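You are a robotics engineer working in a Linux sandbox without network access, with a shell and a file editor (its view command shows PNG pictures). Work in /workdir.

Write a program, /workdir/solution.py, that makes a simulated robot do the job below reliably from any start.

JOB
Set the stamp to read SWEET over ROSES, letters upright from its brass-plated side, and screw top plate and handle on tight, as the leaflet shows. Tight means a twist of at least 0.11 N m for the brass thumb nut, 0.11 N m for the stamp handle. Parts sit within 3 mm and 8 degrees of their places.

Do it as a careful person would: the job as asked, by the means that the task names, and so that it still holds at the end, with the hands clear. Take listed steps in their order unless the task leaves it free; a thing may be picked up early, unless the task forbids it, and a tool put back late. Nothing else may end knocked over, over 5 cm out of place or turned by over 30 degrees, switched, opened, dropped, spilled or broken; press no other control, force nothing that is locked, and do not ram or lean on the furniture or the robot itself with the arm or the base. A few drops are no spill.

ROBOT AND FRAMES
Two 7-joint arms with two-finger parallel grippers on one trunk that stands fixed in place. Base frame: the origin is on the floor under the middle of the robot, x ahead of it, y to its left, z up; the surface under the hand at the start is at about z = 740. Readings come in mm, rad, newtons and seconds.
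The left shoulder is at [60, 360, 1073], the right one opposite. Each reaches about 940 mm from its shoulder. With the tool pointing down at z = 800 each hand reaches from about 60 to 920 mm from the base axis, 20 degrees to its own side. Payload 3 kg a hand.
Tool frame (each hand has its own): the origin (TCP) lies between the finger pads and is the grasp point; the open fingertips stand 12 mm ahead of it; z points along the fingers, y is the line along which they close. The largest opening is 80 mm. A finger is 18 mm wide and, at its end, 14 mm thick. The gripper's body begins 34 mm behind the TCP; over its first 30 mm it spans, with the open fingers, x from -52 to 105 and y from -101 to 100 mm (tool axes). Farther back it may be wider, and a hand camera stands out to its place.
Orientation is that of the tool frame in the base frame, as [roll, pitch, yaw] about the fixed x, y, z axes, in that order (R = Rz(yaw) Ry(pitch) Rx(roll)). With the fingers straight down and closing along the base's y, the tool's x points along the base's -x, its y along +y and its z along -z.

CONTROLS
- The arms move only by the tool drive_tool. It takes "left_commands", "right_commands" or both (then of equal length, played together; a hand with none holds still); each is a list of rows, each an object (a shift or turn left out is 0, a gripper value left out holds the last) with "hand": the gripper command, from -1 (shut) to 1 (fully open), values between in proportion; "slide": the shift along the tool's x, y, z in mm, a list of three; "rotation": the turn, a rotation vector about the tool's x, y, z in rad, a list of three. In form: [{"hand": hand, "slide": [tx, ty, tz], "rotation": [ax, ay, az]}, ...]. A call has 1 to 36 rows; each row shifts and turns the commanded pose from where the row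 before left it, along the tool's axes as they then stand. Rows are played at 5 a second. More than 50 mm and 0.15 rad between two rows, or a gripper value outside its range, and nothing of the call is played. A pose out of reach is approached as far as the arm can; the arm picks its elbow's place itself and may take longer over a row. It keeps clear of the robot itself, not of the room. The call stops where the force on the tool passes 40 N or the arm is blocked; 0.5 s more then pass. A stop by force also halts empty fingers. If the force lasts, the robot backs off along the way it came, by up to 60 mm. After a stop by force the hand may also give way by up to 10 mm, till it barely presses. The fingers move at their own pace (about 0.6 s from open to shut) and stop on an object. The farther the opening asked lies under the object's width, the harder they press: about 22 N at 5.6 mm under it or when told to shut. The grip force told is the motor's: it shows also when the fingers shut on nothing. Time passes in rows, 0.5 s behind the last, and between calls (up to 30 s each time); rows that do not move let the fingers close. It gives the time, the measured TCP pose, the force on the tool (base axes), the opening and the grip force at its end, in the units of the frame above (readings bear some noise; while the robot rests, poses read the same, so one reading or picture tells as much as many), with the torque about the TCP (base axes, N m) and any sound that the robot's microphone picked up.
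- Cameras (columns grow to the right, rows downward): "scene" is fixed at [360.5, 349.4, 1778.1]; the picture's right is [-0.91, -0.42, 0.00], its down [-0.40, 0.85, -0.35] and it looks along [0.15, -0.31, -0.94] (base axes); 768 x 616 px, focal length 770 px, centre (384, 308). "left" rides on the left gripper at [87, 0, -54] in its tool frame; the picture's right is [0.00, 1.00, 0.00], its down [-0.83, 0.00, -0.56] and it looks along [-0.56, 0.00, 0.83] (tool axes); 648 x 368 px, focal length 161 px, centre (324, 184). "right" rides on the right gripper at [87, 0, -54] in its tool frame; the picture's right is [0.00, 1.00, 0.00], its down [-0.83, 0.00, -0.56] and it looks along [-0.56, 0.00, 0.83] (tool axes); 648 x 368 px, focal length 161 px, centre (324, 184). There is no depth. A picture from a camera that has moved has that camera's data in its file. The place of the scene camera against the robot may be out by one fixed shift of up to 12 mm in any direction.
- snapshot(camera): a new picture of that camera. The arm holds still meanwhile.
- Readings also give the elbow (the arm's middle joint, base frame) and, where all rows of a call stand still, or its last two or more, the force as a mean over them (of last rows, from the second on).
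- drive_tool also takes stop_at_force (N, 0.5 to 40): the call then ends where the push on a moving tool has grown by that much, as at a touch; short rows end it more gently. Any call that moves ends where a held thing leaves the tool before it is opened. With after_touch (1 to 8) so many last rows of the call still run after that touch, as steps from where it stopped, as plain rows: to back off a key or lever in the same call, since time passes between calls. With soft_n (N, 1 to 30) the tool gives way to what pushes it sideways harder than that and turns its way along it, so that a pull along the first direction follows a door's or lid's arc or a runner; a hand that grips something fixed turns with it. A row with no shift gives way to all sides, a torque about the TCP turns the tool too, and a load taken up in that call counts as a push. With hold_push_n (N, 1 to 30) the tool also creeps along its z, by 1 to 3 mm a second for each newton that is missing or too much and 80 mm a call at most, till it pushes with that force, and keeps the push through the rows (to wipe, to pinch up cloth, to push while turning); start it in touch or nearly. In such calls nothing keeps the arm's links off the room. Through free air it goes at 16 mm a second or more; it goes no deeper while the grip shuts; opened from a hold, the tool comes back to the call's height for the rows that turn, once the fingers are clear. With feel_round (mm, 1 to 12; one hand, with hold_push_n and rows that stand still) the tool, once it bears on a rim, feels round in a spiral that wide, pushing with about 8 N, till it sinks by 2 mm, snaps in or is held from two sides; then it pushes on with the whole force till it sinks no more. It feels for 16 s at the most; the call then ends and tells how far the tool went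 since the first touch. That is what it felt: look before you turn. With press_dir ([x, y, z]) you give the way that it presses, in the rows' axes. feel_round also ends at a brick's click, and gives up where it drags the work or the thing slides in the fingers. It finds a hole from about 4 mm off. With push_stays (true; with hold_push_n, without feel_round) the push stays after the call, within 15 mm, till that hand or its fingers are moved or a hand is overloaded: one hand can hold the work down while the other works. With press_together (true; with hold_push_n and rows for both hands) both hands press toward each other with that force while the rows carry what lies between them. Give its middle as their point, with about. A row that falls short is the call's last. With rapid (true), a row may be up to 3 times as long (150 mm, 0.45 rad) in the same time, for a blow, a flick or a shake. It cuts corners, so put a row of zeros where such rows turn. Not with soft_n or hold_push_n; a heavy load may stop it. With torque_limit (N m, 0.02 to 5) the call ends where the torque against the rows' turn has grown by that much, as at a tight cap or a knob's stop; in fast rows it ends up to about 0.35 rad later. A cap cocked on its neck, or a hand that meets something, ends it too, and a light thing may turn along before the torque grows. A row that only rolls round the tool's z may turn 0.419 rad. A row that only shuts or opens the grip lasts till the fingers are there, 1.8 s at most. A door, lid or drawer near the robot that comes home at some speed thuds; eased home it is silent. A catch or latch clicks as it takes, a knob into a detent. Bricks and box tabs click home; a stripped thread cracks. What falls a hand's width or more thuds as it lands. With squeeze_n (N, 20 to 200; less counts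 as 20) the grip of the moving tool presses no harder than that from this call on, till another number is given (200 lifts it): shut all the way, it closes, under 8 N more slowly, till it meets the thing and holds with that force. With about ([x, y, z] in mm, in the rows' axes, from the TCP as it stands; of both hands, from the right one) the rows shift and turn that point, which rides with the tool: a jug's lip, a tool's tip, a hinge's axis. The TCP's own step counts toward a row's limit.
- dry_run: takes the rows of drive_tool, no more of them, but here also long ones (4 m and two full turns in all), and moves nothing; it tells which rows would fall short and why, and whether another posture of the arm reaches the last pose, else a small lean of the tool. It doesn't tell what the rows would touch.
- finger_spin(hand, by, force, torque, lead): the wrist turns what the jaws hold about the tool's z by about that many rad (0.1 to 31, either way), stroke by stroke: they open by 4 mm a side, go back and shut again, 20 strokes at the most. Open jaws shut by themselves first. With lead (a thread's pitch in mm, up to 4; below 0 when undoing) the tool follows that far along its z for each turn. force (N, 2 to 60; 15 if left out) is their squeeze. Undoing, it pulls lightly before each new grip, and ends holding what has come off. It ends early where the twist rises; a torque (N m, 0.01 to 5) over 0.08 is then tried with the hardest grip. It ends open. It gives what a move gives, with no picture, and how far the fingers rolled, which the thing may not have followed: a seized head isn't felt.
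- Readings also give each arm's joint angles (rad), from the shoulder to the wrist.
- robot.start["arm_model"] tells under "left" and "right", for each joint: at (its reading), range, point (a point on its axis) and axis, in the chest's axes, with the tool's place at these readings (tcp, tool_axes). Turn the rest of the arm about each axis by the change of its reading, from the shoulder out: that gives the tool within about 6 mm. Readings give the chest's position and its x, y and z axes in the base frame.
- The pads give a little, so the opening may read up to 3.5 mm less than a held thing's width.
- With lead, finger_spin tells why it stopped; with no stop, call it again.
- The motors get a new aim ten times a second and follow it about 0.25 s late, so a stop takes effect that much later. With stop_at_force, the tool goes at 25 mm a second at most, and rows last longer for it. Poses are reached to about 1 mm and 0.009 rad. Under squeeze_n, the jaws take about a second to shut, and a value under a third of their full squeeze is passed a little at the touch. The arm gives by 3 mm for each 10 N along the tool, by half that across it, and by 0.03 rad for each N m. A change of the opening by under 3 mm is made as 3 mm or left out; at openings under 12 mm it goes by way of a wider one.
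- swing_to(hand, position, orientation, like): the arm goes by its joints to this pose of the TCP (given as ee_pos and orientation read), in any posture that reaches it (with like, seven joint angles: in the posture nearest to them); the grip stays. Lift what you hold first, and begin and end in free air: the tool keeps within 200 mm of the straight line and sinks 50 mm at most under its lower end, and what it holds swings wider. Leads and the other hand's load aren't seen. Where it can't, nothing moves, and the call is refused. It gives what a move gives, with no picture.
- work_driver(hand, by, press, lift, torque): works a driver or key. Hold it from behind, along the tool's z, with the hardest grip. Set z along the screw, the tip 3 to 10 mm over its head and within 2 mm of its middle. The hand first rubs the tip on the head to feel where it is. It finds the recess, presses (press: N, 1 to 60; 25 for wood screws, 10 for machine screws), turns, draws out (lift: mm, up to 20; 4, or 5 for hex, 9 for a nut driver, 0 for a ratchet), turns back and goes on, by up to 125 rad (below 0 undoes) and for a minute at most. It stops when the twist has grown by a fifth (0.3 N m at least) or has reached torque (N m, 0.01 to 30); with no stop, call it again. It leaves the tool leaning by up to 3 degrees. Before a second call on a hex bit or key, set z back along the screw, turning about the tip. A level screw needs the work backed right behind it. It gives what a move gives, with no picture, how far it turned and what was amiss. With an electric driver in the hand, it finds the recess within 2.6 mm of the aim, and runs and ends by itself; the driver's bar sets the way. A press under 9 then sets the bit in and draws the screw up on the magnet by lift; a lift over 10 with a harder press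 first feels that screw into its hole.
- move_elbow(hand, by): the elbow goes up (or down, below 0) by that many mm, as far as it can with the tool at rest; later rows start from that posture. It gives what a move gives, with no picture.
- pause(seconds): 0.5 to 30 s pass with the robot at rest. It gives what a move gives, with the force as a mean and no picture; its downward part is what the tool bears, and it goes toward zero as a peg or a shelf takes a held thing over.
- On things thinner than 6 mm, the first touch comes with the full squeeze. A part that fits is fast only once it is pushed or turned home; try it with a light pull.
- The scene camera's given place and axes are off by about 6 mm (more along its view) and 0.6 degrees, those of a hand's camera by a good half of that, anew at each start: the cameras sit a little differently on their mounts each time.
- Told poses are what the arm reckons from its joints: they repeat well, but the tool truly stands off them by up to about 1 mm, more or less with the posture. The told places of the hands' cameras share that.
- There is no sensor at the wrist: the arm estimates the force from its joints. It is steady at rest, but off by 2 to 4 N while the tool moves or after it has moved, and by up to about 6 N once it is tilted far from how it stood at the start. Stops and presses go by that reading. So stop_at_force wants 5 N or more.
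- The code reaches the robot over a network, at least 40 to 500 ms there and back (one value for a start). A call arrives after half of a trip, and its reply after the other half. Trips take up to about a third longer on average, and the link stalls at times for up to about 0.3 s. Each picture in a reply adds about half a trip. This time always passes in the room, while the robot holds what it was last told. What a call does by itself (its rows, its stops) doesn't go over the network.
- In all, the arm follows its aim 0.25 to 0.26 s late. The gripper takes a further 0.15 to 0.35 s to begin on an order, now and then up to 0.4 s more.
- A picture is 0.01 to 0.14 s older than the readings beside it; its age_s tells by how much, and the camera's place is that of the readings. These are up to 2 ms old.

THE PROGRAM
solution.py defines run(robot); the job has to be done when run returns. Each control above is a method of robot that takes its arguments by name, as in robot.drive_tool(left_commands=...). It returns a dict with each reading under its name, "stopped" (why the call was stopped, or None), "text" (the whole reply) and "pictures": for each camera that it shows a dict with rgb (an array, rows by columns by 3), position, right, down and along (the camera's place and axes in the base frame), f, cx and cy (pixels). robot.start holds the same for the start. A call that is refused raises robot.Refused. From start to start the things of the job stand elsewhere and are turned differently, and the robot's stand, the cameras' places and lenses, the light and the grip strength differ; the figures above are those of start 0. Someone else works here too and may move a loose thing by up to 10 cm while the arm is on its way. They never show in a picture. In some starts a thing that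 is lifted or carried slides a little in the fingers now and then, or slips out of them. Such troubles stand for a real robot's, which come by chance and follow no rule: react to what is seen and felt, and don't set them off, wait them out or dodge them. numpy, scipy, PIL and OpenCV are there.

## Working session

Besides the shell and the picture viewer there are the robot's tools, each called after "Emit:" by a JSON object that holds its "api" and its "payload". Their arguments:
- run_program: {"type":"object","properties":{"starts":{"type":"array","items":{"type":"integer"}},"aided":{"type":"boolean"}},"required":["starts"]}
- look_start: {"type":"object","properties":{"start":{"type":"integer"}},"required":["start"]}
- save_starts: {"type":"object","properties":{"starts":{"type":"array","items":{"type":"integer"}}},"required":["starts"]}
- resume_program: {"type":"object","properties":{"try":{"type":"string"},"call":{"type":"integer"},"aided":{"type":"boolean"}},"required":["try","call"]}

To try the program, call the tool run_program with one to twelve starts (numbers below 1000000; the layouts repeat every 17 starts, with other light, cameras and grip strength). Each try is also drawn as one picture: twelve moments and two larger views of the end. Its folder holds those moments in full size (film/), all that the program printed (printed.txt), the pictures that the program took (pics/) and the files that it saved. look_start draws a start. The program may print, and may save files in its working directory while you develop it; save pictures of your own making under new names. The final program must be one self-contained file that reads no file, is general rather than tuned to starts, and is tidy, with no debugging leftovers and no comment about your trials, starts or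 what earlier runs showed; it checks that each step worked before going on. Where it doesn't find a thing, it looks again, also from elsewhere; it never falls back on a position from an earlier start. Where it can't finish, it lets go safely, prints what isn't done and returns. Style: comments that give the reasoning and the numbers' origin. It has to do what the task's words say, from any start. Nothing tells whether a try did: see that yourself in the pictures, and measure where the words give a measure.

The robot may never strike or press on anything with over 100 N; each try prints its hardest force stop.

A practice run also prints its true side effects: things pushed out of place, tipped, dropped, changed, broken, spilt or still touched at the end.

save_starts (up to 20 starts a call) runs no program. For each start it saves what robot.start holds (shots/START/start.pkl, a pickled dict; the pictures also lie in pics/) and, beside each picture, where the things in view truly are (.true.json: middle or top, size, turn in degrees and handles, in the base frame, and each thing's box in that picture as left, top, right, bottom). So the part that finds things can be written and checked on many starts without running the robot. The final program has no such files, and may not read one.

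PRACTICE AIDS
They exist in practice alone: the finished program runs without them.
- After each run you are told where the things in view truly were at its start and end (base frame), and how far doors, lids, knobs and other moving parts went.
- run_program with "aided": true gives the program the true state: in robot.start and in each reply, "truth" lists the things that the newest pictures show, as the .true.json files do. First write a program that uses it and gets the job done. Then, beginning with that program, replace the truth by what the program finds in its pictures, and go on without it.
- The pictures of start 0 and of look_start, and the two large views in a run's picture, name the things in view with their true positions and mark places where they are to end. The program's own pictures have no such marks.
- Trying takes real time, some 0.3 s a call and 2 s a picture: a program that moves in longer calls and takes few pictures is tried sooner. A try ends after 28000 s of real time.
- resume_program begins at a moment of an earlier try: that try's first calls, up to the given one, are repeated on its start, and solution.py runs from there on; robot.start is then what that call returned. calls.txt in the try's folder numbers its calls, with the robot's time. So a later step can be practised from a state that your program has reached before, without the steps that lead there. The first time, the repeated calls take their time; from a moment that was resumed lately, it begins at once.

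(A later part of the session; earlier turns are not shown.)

View /workdir/runs/043_start3011/film.png

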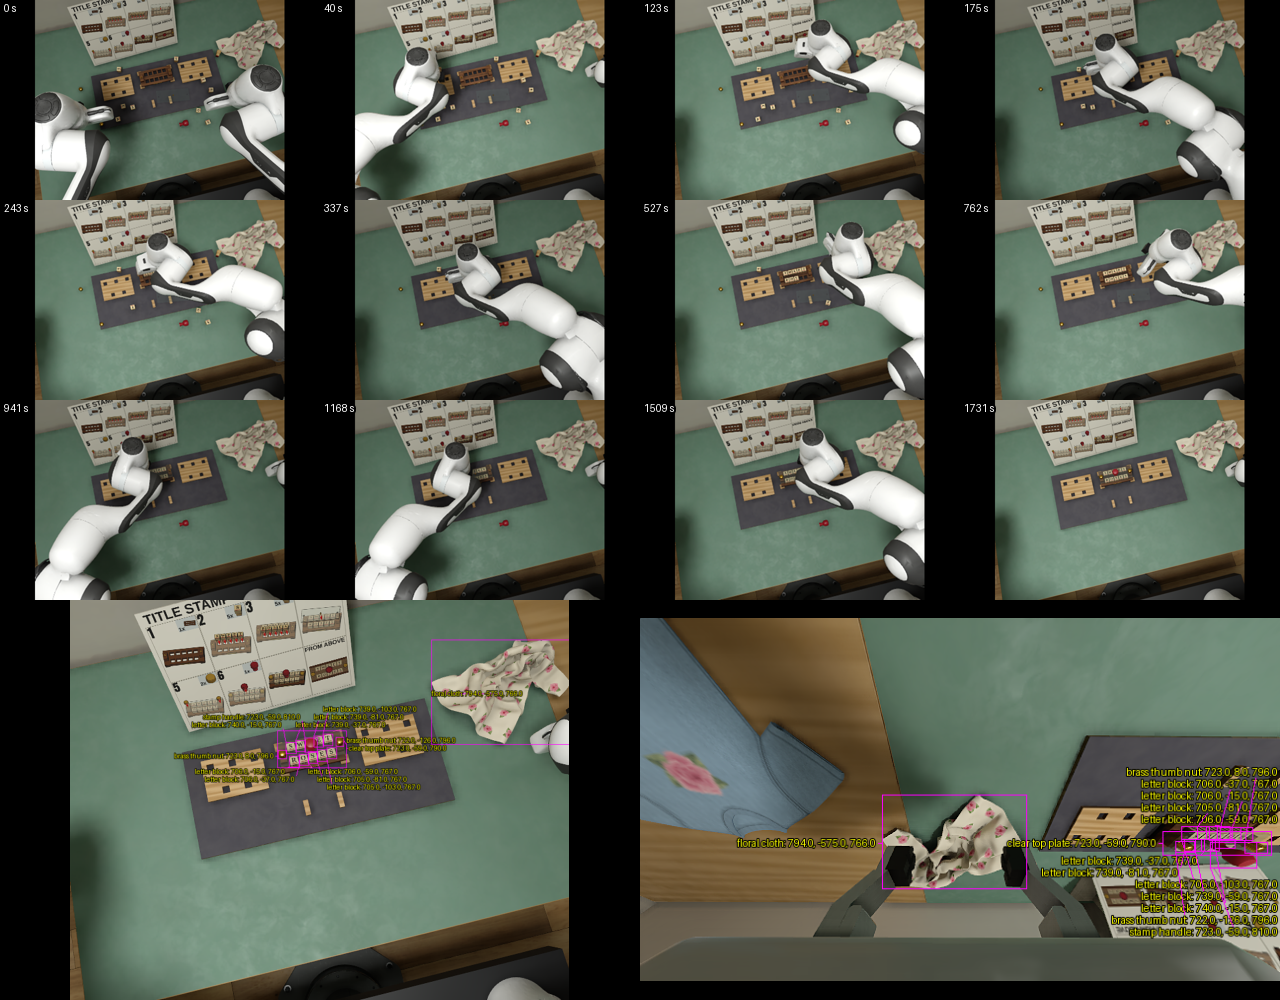

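```bash
cd /workdir && sed -n 520,1130p solution.py
```

```text
class Part:
    kind: Kind
    pose: np.ndarray
    score: float = 0.0      # how well it matches the pictures
    letter: str = None

    @property
    def middle(self):
        return carry(self.pose, UP * self.kind.height / 2)

    @property
    def tilt(self):
        return np.arccos(np.clip(self.pose[2, 2], -1, 1))

    @property
    def lying(self):
        return np.sin(self.tilt) > 0.5

    @property
    def heading(self):
        """The direction toward which its axis is tipped."""
        return np.arctan2(self.pose[1, 2], self.pose[0, 2])

    @property
    def bottom(self):
        """The height of its lowest point."""
        if self.kind is PLATE:
            return self.boxes()[0].corners()[:, 2].min()
        return min(carry(self.pose, points)[:, 2].min() for points, _ in self.kind.pieces)

    def boxes(self):
        return [box.moved(self.pose) for box in self.kind.boxes]

    def opaque_boxes(self):
        return self.boxes()[1:] if self.kind is PLATE else self.boxes()


def resting(kind, middle, yaw, tilt):
    """A part's pose, its axis tipped toward the yaw's direction."""
    return make_pose(middle, rot("z", yaw) @ rot("y", tilt)) @ make_pose(-UP * kind.height / 2)


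def pivoted(part, axis, turns):
    """A part's poses when turned about an axis through its middle."""
    pivot = make_pose(part.middle)
    return [pivot @ small_pose(np.r_[0, 0, 0, axis * turn]) @ inv(pivot) @ part.pose
            for turn in turns]


def nearest_views(views, point, count):
    """The views that show a level patch round a point largest."""
    around = point + np.array([(x, y, 0) for x, y in product((-9, 9), repeat=2)])
    showing = [view for view in views if view.sees(around).all() and not view.hidden(point)]
    showing.sort(key=lambda view: (point - view.eye)[2] / norm(view.eye - point) ** 3)
    return showing[:count]


# ---- Outlines, by colour ---------------------------------------------------------------
BOX_SIDES = np.array([(0, 1, 3, 2), (4, 5, 7, 6), (0, 1, 5, 4),     # by a Box's corners
                      (2, 3, 7, 6), (0, 2, 6, 4), (1, 3, 7, 5)])
EDGE_WEIGHT = 3.0       # an edge is a line, and is to count about as much as a face
RUBBER_WEIGHT = 3       # the rubber is small, but it alone tells a block's ends apart


def square(size):
    return np.ones((size, size), np.uint8)


def inked(view):
    """Brightness without the red channel, which is the first to be overexposed."""
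    return view.rgb[..., 1:].mean(2, np.float32)


def hues(view):
    """Redness and yellowness, as logarithms of ratios: these hardly change in a shadow."""
    logs = np.log(cv2.GaussianBlur(view.rgb.astype(np.float32), (0, 0), 0.6) + 8)
    return logs[..., 0] - logs[..., 1], logs[..., 1] - logs[..., 2]


def doubled(vectors):
    """Vectors with their angles doubled, so that an edge is the same either way round."""
    x, y = np.moveaxis(vectors, -1, 0)
    return np.stack([x * x - y * y, 2 * x * y], -1) / np.maximum(np.hypot(x, y), 1e-6)[..., None]


def edge_evidence(view):
    """The direction of the sharp edges at each pixel, as a doubled vector up to 1 long."""
    down, across = np.gradient(np.log(cv2.GaussianBlur(inked(view), (0, 0), 0.6) + 12))
    strongest = cv2.dilate(np.hypot(down, across), square(3)) + 0.05    # grain reaches 0.02
    return doubled(np.dstack([down, -across])) / strongest[..., None]


def warmth_over_ground(view, redness, yellowness):
    """Above zero where a pixel is warmer in colour than the ground round it.

    In this mix the green mat and the grey board are alike, and every part lies 0.2 or more
    above them. The ground is what is left when all that is under 70 px wide is taken away.
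    """
    warmth = 0.62 * redness + 0.78 * yellowness
    ground = cv2.resize(warmth, None, fx=0.125, fy=0.125, interpolation=cv2.INTER_AREA)
    ground = cv2.morphologyEx(ground, cv2.MORPH_OPEN, square(9))
    warmth = warmth - cv2.resize(cv2.blur(ground, (3, 3)), warmth.shape[::-1])
    warmth += 0.25 * ((view.rgb[..., 0] > 248) & (warmth > 0.05))   # overexposure pales the wood
    # The true outline lies about halfway up a blurred edge.
    return warmth - np.clip(0.45 * cv2.dilate(warmth, square(5)), 0.14, 0.33)


def weigh_colours(view, kit, fitted, leaflet):
    """Give a view the evidence for wood, brass and red at each pixel, from -1 to 1, and
    for edges, which alone show a block before a rack.

    Before the pale fittings only the brass's and the red's own hues tell; before the
    red-brown holder, the blocks' wood is 0.1 to 0.25 more yellow than red.
    """
    redness, yellowness = hues(view)
    warm, red, deep_red, brass = (np.clip(over / 0.1, -1, 1) for over in (
        warmth_over_ground(view, redness, yellowness),
        redness - 0.52, redness - 0.72, yellowness - 0.8))      # midway between the materials
    before_ground = [np.minimum(warm, np.minimum(-red, 0.6 - 0.4 * brass)),
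                     np.minimum(warm, np.minimum(-deep_red, 0.55 + 0.45 * brass)),
                     np.minimum(warm, 0.3 + 0.7 * red)]
    before_fixtures = [np.minimum(0, -deep_red), np.minimum(brass, -red), deep_red]
    holder_boxes = [box.moved(kit) for box in [DECK] + POSTS]
    holder = ndimage.binary_erosion(view.outside(holder_boxes, 0) == 0, iterations=2)
    holder &= view.free * view.outside(fitted, 2) > 0
    if holder.any():
        paler = (yellowness - redness)[holder]
        paler -= np.percentile(paler, 40)
        before_fixtures[WOOD][holder] = np.clip((paler - 0.11) / 0.06, -1, 1)
    plain = view.outside([box.moved(kit) for box in FIXTURES] + fitted, 2)[..., None] > 0
    colours = np.where(plain, np.dstack(before_ground), np.dstack(before_fixtures))
    colours[..., BRASS] = ndimage.grey_closing(colours[..., BRASS], 7)      # fill in its gleam
    # Above its white margin, the leaflet has pictures of the very parts.
    pictured = [Box(box.low + 25 * UP, box.high, box.pose) for box in leaflet[:1]]
    usable = view.free * view.outside(pictured, 2)
    view.evidence = np.dstack([colours, edge_evidence(view)]) * usable[..., None]
    view.screens = holder_boxes + fitted


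def draw_box_edges(layer, view, corners, outline, thickness):
    """Draw the edges of those sides of a box that face the camera, as doubled vectors."""
    cv2.fillConvexPoly(layer, cv2.convexHull(outline), (0, 0), shift=4)
    middles = corners[BOX_SIDES].mean(1)
    facing = BOX_SIDES[((middles - corners.mean(0)) * (view.eye - middles)).sum(1) > 0]
    starts, ends = outline[facing.ravel()], outline[np.roll(facing, 1, 1).ravel()]
    for start, end, way in zip(starts.tolist(), ends.tolist(), doubled(unit(1.0 * ends - starts))):
        cv2.line(layer, start, end, (EDGE_WEIGHT * way).tolist(), thickness, shift=4)


def draw(view, kind, pose, fine=3):
    """How much of each pixel each colour covers, and a block's edges, in a window; and
    the window's corner. The pieces are drawn enlarged, from far to near."""
    pieces = [(carry(pose, points), BRASS if colour == DULL and pose[2, 2] < 0.5 else colour)
              for points, colour in kind.pieces]
    pieces.sort(key=lambda piece: -norm(piece[0].mean(0) - view.eye))
    outlines = [np.clip(view.project(points), -100, 750) for points, _ in pieces]
    corner = np.floor(np.vstack(outlines).min(0)).astype(int) - 2
    size = np.ceil(np.vstack(outlines).max(0)).astype(int) - corner + 3
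    colours, edges = (np.zeros((*size[::-1] * fine, depth), np.float32) for depth in (3, 2))
    paints = np.eye(4, 3) * (1, 1, RUBBER_WEIGHT if kind is LETTER else 1)
    for outline, (points, colour) in zip(outlines, pieces):
        outline = np.round(((outline - corner + 0.5) * fine - 0.5) * 2 ** 4).astype(np.int32)
        cv2.fillConvexPoly(colours, cv2.convexHull(outline), paints[colour].tolist(), shift=4)
        if kind is LETTER:
            draw_box_edges(edges, view, points, outline, fine)
    layers = [cv2.resize(layer, size, interpolation=cv2.INTER_AREA) for layer in (colours, edges)]
    return np.dstack(layers), corner


def window(image, corner, size):
    """A cut-out of the image, with zeros beyond its border."""
    cut = np.zeros((size[1], size[0]) + image.shape[2:], image.dtype)
    (left, top), (right, bottom) = np.clip([corner, corner + size], 0, image.shape[1::-1])
    if left < right and top < bottom:
        x, y = corner
        cut[top - y:bottom - y, left - x:right - x] = image[top:bottom, left:right]
    return cut


def most_evidence(view, part):
    """What a perfect match would gather. Where colours tell nothing, little is expected,
    and real edges are blurred to about half their drawn strength."""
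    cover, corner = draw(view, part.kind, part.pose)
    telling = np.where(window(view.evidence, corner, cover.shape[1::-1]) != 0, 1.0, 0.2)
    return 1 + (np.abs(cover) * telling * (1, 1, 1, 0.55, 0.55)).sum()


def match_outline(views, kind, poses, shifts):
    """The pose and shift at which a part's outline covers the most evidence.

    Returns the part, whose score is 1 for a perfect match, and the sum of the evidence.
    """
    best = (None, -np.inf)
    for pose in poses:
        middle, total = Part(kind, pose).middle, 0.0
        for view in views:
            cover, corner = draw(view, kind, pose)
            moves = view.project(middle + shifts) - view.project(middle)
            reach = int(min(np.abs(moves).max(), 80)) + 3
            patch = window(view.evidence, corner - reach, np.array(cover.shape[1::-1]) + 2 * reach)
            sums = sum(cv2.matchTemplate(patch[..., k], cover[..., k], cv2.TM_CCORR)
                       for k in np.flatnonzero(cover.any((0, 1))))
            total += sample(sums, moves + reach, cv2.INTER_CUBIC)
        if total.max() > best[1]:
            best = (Part(kind, shifted(pose, shifts[total.argmax()])), total.max())
    part, total = best
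    part.score = total / sum(most_evidence(view, part) for view in views)
    return part, total


def refine_outline(views, part, reach=4.0):
    """The same part with its place, and its turn about the upright, fitted more finely."""
    round_about = part.kind is not LETTER and np.sin(part.tilt) < 0.1
    for turn in (0.24, 0.08):
        poses = pivoted(part, UP, [0] if round_about else np.linspace(-turn, turn, 5))
        part, total = match_outline(views, part.kind, poses, level_shifts(reach, reach / 8))
        reach = 1.5
    return part, total


def propped(views, part):
    """The part as it may lie with one end or side on something higher."""
    for size in (1.0, 1.0, 0.4):
        along = part.pose[:3, 2]
        for axis in [unit(np.cross(along, UP)), UP] + [along] * (part.kind is LETTER):
            poses = pivoted(part, axis, size * np.linspace(-0.3, 0.3, 5))
            part, total = match_outline(views, part.kind, poses, cube_shifts(3 * size, size))
    return part, total


def explain(views, boxes):
    """Take a known thing's pixels out of the evidence, so that they count for no other."""
    for view in views:
        view.evidence[view.outside(boxes, 1) == 0] = -0.01


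# ---- Letters ---------------------------------------------------------------------------
# The ink on the blocks' top faces, in cells of 1 mm: x from -7 to 7, y from 6 down to -4.
GLYPHS = """
     .....     |....        ...|   ........    |   +++++++++.  |  .......      |     .....     |
    .+. .+.    |.+#+    .   .#.|   .##+...+.   |  .+..+#+..+.  |  .+#+..++.    |   .++...++.   |
    ++   ..    | .#+   .#.  .+ |    ##.   ..   |   .  .#+  ..  |   +#+   ##    |   +#.   .#+   |
    +#.        |  ##.  +#+  +. |    ##.        |      +#+      |   +#+   ##.   |  .##     +#.  |
    .##+.      |  +#. .###  +  |    ##. .+     |      +#+      |   +#+  .#+    |  .#+     +#+  |
     .####.    |  .#+ +.+#. +  |    ##++++     |      +#+      |   +#+..+#.    |  +#+     +#+  |
       .+#+    |   ##.+ .#++.  |    ##.  .     |      +#+      |   +#+.+#+     |  .#+     +#+  |
    .    +#    |   +##+  ###   |    ##.        |      +#+      |   +#+ .#+     |  .##     +#.  |
    +    ++    |   .##   +#+   |    ##.    +   |      +#+      |   +#+  .#+    |   +#.   .#+   |
    ++...+.    |    #+   .#.   |   .##+...++   |     .+##.     |   +#+   +#.   |    ++. .++.   |
    ......     |    ..    +.   |   .........   |     .....     |  .....   ...  |     .....     |
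"""
FACE_STEP, FACE_HALF = 0.5, 9.0     # the grid on which faces are compared
LEGIBLE = 0.68          # a letter correlates by 0.7 or more, anything else by 0.65 at most
SURELY_TOP = 0.82       # the letter on a lying block's side stays under this


def face_pattern(index):
    """A top face's brightness on the grid of level_grid."""
    ink = np.array([[" .+#".index(c) / 3 for c in row.split("|")[index]]
                    for row in GLYPHS.strip("\n").split("\n")])
    x, y, _ = np.moveaxis(level_grid((0, 0, 0), FACE_HALF, FACE_HALF, FACE_STEP), -1, 0)
    face = 1 - 0.9 * ndimage.map_coordinates(ink, [6 - y, x + 7], order=1, mode="grid-constant")
    face[(np.abs(x) < 6.8) & (np.abs(y + 7.1) < 0.7)] = 0.25    # the underline tells up from down
    return ndimage.gaussian_filter(face, 1.0).astype(np.float32)


FACES = {letter: face_pattern(index) for index, letter in enumerate("SWETRO")}


def evenly_lit(patch, step):
    """Divide by the brightness between the strokes: the hand's shadow often lies on a face."""
    smooth = cv2.GaussianBlur(patch, (0, 0), 0.5 / step)
    paper = cv2.morphologyEx(smooth, cv2.MORPH_CLOSE, square(2 * round(2 / step) + 1))
    return patch / np.maximum(paper, 8)     # no stroke is as wide as those 4 mm


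def match_face(views, poses, reach, letters=tuple(FACES)):
    """The block whose top face correlates best with the pictures, shifted by up to reach."""
    grid = level_grid((0, 0, BLOCK_HEIGHT), FACE_HALF + reach, FACE_HALF + reach, FACE_STEP)
    images = [inked(view) for view in views]
    best = None
    for pose in poses:
        patches = [evenly_lit(sample(image, view.project(carry(pose, grid))), FACE_STEP)
                   for view, image in zip(views, images)]
        for letter in letters:
            score = np.mean([cv2.matchTemplate(patch, FACES[letter], cv2.TM_CCOEFF_NORMED)
                             for patch in patches], 0)
            if best is None or score.max() > best[0]:
                best = (score.max(), score, pose, letter)
    _, score, pose, letter = best
    fine = cv2.resize(score, None, fx=5, fy=5, interpolation=cv2.INTER_CUBIC)
    peak = np.array(np.unravel_index(fine.argmax(), fine.shape)) - (len(fine) - 1) / 2
    return Part(LETTER, pose @ flat_pose(*(peak * FACE_STEP / 5), 0, 0), float(fine.max()), letter)


def read_block(views, foot, reach):
    """An upright block near a point, turned any way, with its letter."""
    part = match_face(views, turned(make_pose(foot), circle(15)), reach)
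    return match_face(views, turned(part.pose, np.linspace(-0.12, 0.12, 9)), 1.5)


# ---- Which way up a nut is -------------------------------------------------------------
< truncated lines 303-311 >
...arry(nut.pose, lathe((0, radius)))
        return np.log(sample(view.rgb, view.project(ring))[..., :2].mean(2) + 4)

    for view in views:
        way = nut.pose[:3, 3] - view.eye
        weight = max(0.0, unit(way) @ nut.pose[:3, 2] - 0.25) * 170 ** 2 / (way @ way)
        darker = np.percentile(brightness(view, 5.8), 20, axis=1) - brightness(view, 0)[:, 0]
        total, weights = total + weight * darker, weights + weight
    return total.max() / weights


def turn_nut(views, nut):
    """The nut as it rests. Its outline is only a little larger when it has fallen over,
    but then its threaded hollow mostly shows as a dark spot."""
    options = []
    for tilt, height in NUT.rests:
        on_its_side = np.sin(tilt) > 0.1
        if len(views) > 1 or not on_its_side:       # one view can't tell a lying one
            for yaw in circle(15) if on_its_side else [0.0]:
                pose = resting(NUT, (*nut.middle[:2], nut.bottom + height), yaw, tilt)
                options.append(match_outline(views, NUT, [pose], level_shifts(4, 0.5)))
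    (standing, total), *others = options
    signs = [hollowness(views, other) + 2 * (more / max(total, 1.0) - 1) for other, more in others]
    # This measure is 0.1 at most for a standing nut and about 0.3 or more for a fallen one.
    return others[np.argmax(signs)][0] if max(signs) > 0.22 else standing


# ---- Searching -------------------------------------------------------------------------
# The colours that must show near a spot for a kind to be worth trying, with their weights.
SIGNS = {LETTER: (1, 0, RUBBER_WEIGHT), NUT: (0, 1, 0), HANDLE: (0, 0, 1)}
PLAIN = 0.33        # the score of a real part; shadows and the fittings' corners stay under 0.25


def shelf_grid(shelf, height, step):
    """Points at a height over a box's top, and half a block's length beyond its edges."""
    middle, half = (shelf.low + shelf.high) / 2, (shelf.high - shelf.low) / 2 + 16
    return carry(shelf.pose, level_grid((*middle[:2], shelf.high[2] + height), *half[:2], step))


def support_levels(shelves, point):
    """The heights of the surfaces that a part near this point may rest on."""
    tops = [shelf.top(point + level_shifts(12, 12)).max() for shelf in shelves]
    return np.unique(np.round([top for top in tops if top > 0], 1))


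def mosaic(views, grid, values):
    """What the pictures show at a grid's points, by values(view, pixels), the nearer ones
    counting for more. It fades to zero where there are only distant ones."""
    total, weights = np.zeros((2,) + grid.shape[:-1], np.float32)
    for view in views:
        weight = view.sees(grid) * (200 / norm(grid - view.eye, axis=-1)) ** 3
        total += weight * values(view, view.project(grid))
        weights += weight
    return total / (weights + 0.15)


def promise_at(views, grid, weights):
    """How far the pictures agree that something of these colours is at each point."""
    def strongest(view, pixels):
        return sample((view.evidence[..., :3] * np.float32(weights)).max(2), pixels)

    return mosaic(views, grid, strongest)


def peaks(scores, points, least, apart):
    """The best points, one after the other. The caller may lower scores meanwhile."""
    while scores.max() > least:
        index = np.unravel_index(scores.argmax(), scores.shape)
        scores[norm((points - points[index])[..., :2], axis=-1) < apart] = -1
        yield points[index]


def face_likeness(views, grid):
    """How well each point of a 1 mm grid correlates with any top face, turned any way."""
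    ink = mosaic(views, grid, lambda view, pixels: evenly_lit(sample(inked(view), pixels), 1.0) - 1)
    radii = norm(level_grid((0, 0, 0), FACE_HALF, FACE_HALF, 1.0), axis=-1)
    disc, best = np.float32(radii < HEAD / 2 - 0.2), np.zeros_like(ink)
    for face, degrees in product(FACES.values(), range(0, 360, 15)):
        pattern = ndimage.rotate(face, degrees, reshape=False, order=1, mode="nearest")[::2, ::2]
        pattern = (pattern - pattern[disc > 0].mean()) * disc
        best = np.maximum(best, cv2.filter2D(ink, -1, pattern / norm(pattern)))
    spread = cv2.filter2D(ink ** 2, -1, disc) - cv2.filter2D(ink, -1, disc) ** 2 / disc.sum()
    return best / np.sqrt(np.maximum(spread, 0) + 0.3)      # grain alone is to count for little


def find_upright_blocks(views, shelves):
    """The blocks whose faces can be read, whatever their colour and their ground."""
    grids = [shelf_grid(shelf, BLOCK_HEIGHT, 1.0) for shelf in shelves]
    scores = np.concatenate([face_likeness(views, grid).ravel() for grid in grids])
    blocks = []
    for spot in peaks(scores, np.vstack([grid.reshape(-1, 3) for grid in grids]), LEGIBLE, 12):
        near = nearest_views(views, spot, 3)
        readings = [read_block(near, (*spot[:2], level), 4)
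                    for level in support_levels(shelves, spot) if len(near) > 1]
        block = max(readings, key=lambda block: block.score, default=None)
        if block and block.score > LEGIBLE:
            outline = identify(views, shelves, spot) if block.score < SURELY_TOP else None
            if not (outline and outline.kind is LETTER and outline.lying):
                blocks.append(block)
    return blocks


def rough_matches(views, shelves, spot):
    """The best match near a spot for each kind, each way to rest and each surface."""
    shifts = level_shifts(18, 1.2)
    shares = np.mean([sample(view.evidence[..., :3], view.project(spot + shifts)) > 0.5
                      for view in views], (0, 1))
    for kind, weights in SIGNS.items():
        if shares @ weights > 0.013:        # a patch of some 4 mm square
            rests = kind.rests[:1] if kind is NUT else kind.rests       # see turn_nut
            for (tilt, height), level in product(rests, support_levels(shelves, spot)):
                span = 2 * np.pi if np.sin(tilt) > 0.1 else np.pi / 2 if kind is LETTER else 0.1
                poses = [resting(kind, (*spot[:2], level + height), yaw, tilt)
                         for yaw in np.arange(0, span, 0.3)]
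                yield match_outline(views[:3], kind, poses, shifts)


def identify(views, shelves, spot):
    """The part whose outline best explains the pictures near a spot, or None."""
    near = nearest_views(views, spot, 5)
    if len(near) < 2:
        return None
    options = sorted(rough_matches(near, shelves, spot), key=second, reverse=True)[:3]
    options = sorted((refine_outline(near, part) for part, _ in options), key=second, reverse=True)
    if not options or options[0][0].score < 0.15:
        return None
    part, total = options[0]
    # One that is propped up steeply fits no way of resting well, so the others are tried too.
    lying = [other for other, _ in (options if part.score < PLAIN else options[:1])
             if other.kind is not NUT and other.lying]
    if lying:
        leaning, more = propped(near, lying[0])
        part = leaning if more > 1.1 * total else part      # more freedom always gains a little
    if part.score < PLAIN:
        return None
    return turn_nut(nearest_views(views, spot, 8), part) if part.kind is NUT else part


def find_parts(views, shelves, fitted):
    """All blocks, nuts and handles that rest on these boxes, but for the fitted ones."""
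    def loose(part):
        supported = any(shelf.top(part.middle) > 0 for shelf in shelves)    # the floor is wood too
        return supported and all(norm(part.middle - other.middle) > 8 for other in fitted)

    parts = list(filter(loose, find_upright_blocks(views, shelves)))
    for part in parts + [part for part in fitted if part.kind is not LETTER]:
        explain(views, part.opaque_boxes())
    grids = [shelf_grid(shelf, 8, 3.0) for shelf in shelves]
    maps = [promise_at(views, grid, (1, 1, RUBBER_WEIGHT)) for grid in grids]
    promise = np.concatenate([ndimage.gaussian_filter(one, 1.5).ravel() for one in maps])
    points = np.vstack([grid.reshape(-1, 3) for grid in grids])
    for spot in peaks(promise, points, 0.08, 15):
        part = identify(views, shelves, spot)
        if part and loose(part):
            parts.append(part)
            explain(views, part.boxes())
            promise[np.min([box.distance(points) for box in part.boxes()], 0) < 10] = -1
    return parts


# ---- The clear plate -------------------------------------------------------------------
PLATE_EDGES = rim(0, 0, PLATE_THICK, PLATE_WIDTH, PLATE_LENGTH, True)


def colour_logs(view):
    return np.log(cv2.GaussianBlur(view.rgb.astype(np.float32), (0, 0), 0.8) + 8)


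def plate_sights(views, pose):
    """Its edges are faint, and paler or darker by the light: any change of colour counts."""
    for view in views:
        yield view, colour_logs(view), 0.012, PLATE_EDGES[view.sees(carry(pose, PLATE_EDGES[:, 0]))]


def laid_down(ground, pose):
    """The plate's pose at this place and turn, come to rest on whatever is under it."""
    under = level_grid((0, 0, 0), PLATE_WIDTH / 2, PLATE_LENGTH / 2, 1.9).reshape(-1, 3)
    middle = Part(PLATE, pose).middle
    for _ in range(4):          # the more it tilts, the less ground it covers
        floor = ground.under(carry(pose, under))
        # It lies on that face of the ground's convex hull which is under its middle.
        faces = ConvexHull(np.vstack([floor, floor[0] - 99 * UP]) - middle).equations
        faces = faces[faces[:, 2] > 0.4]
        *normal, offset = faces[(faces[:, 3] / faces[:, 2]).argmax()]
        across = unit(np.cross(pose[:3, 1], normal))
        middle = middle + UP * (PLATE.height / 2 - offset) / normal[2]
        axes = np.c_[across, np.cross(normal, across), normal]
        pose = make_pose(middle, axes) @ make_pose(-UP * PLATE.height / 2)
    return pose


def fit_plate(views, ground, pose):
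    """The plate lying near a pose; its score is the share of its edges that show."""
    for reaches in ((5, 4, 3), (3, 2, 1.5)):
        pose = laid_down(ground, pose)
        x, share = fit_edges(lambda x: pose @ flat_pose(x[0], x[1], 0, x[2]), (3, 3, 0.06),
                             lambda placed: plate_sights(views, placed), reaches)
        pose = pose @ flat_pose(x[0], x[1], 0, x[2])
    return Part(PLATE, laid_down(ground, pose), share)


def outline_contrast(views, images, pose):
    """The mean colour step across the plate's sides, each taken as a whole."""
    steps = [0.0]
    for (view, image), out in product(zip(views, images), np.unique(PLATE_EDGES[:, 2], axis=0)):
        side = PLATE_EDGES[(PLATE_EDGES[:, 2] == out).all(1), 0]
        side = side[view.sees(carry(pose, side))]
        if len(side) > 8:
            inner, outer = (sample(image, view.project(carry(pose, side + k * out)))
                            for k in (-3, 3))
            steps.append(min(norm(np.median(inner - outer, 0)), 0.1))   # more is another thing's
    return np.mean(steps)


def plate_round(views, ground, spot):
    """The plate that has its stud near a spot, or None."""
    stud, _ = match_outline(views, PLATE, [make_pose(spot - 10 * UP)], cube_shifts(5, 1))
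    poses = [laid_down(ground, pose) for pose in turned(stud.pose, circle(3, 180))]
    poses = [pose for pose in poses if abs(Part(PLATE, pose).middle - stud.middle)[2] < 5]
    if not poses:
        return None
    images = [colour_logs(view) for view in views]
    pose = max(poses, key=lambda pose: outline_contrast(views, images, pose))
    plate = fit_plate(views, ground, pose)
    plate.score += 0.3 * stud.score     # the thin stud scores from -0.5 up, a mere glint under -0.8
    return plate if norm(plate.middle - stud.middle) < 6 and plate.score > 0.2 else None


def find_plate(views, kit, ground):
    """The plate, by its stud amid its outline; or None."""
    explain(views, [box.moved(kit) for box in STUDS + [BRASS_PLATE]])
    grids = carry(kit, [level_grid((-50, 0, z), 210, 200, 2.5) for z in range(10, 75, 4)])
    in_the_air = grids[..., 2] > ground.under(grids)[..., 2] + 5
    promise = np.where(in_the_air, promise_at(views, grids, (0.1, 1, 0.1)), -1)
    found = []
    for spot in islice(peaks(promise, grids, -0.2, 10), 6):
        near = nearest_views(views, spot, 5)
        if len(near) > 1:
            found.append(plate_round(near, ground, spot))
    return max(filter(None, found), key=lambda plate: plate.score, default=None)


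# ---- A close look ----------------------------------------------------------------------
STOP_EDGES = rim(0, 0, RACK_TOP, 86, 166, True, 2.5)        # round all four corner stops
KIT_EDGES = np.vstack([RACK_EDGES, STOP_EDGES[(np.abs(STOP_EDGES[:, 0, :2]) > (24, 64)).all(1)]]
                      + [rim(REST_X, side * REST_Y, REST_TOP, 36, 12, True) for side in (1, -1)])


def unhidden(view, pose, edges, screens):
    """Those of the posed edge samples that the picture shows."""
    points = carry(pose, edges[:, 0])
    short = points + 4 * unit(view.eye - points)        # so that no box hides its own edges
    hidden = np.any([box.crossing(view.eye, short, 1.0) < 1 for box in screens], 0)
    return edges[view.sees(points) & ~hidden]


def sight_kit(view, kit, screens):
    """The kit's frame from its pale fittings in one picture, or None if they don't show.

    The camera looks aslant, so a millimetre of error in its told height would shift all
    that it sees by as much. That height is put right here.
    """
    edges = unhidden(view, kit, KIT_EDGES, screens)
    edges = edges[norm(carry(kit, edges[:, 0]) - view.eye, axis=1) < 270]

    def fit(spread, reaches):
        return fit_edges(lambda x: kit @ flat_pose(*x), spread,
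                         lambda _: [(view, red_of(view), 4.0, edges)], reaches)

    x, share = fit((2, 2, 1.0, 0.01), (3, 2, 1.5))
    far, far_share = fit((6, 6, 1.0, 0.03), (8, 5, 3, 2, 1.5))      # the board slides easily
    if far_share > share + 0.1:
        x, share = far, far_share
    if share < 0.35:
        return None
    trust = 4.0 if share * len(edges) > 80 else 0.6     # few edges hardly tell height from place
    view.correct(make_pose(UP * np.clip(-x[2], -trust, trust)))
    return kit @ flat_pose(x[0], x[1], 0, x[3])


def sight_holder(view, kit, filled, screens):
    """The holder's frame from its pockets and letters: it has 1 mm of play on the board."""
    edges = np.vstack([rim(x, y, POST_TOP, HEAD, HEAD, True, 4) for x, y in POCKETS[:filled]]
                      + [rim(x, y, DECK_TOP, POCKET, POCKET, False) for x, y in POCKETS[filled:]])

    def place(x):
        return kit @ flat_pose(x[0], x[1], 0, x[2])

    def sights(pose):
        return [(view, red_of(view), 2.0, unhidden(view, pose, edges, screens))]

    return place(fit_edges(place, (0.7, 0.7, 0.005), sights, (2.5, 1.5))[0])


def steepness(eye, part):
    """The sine of the angle at which a camera looks down on a part's top."""
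    return unit(eye - part.middle - UP * part.kind.height / 2)[2]


def recognise(views, ground, part):
    """The part as the last of these close pictures shows it, or None if it is no longer
```

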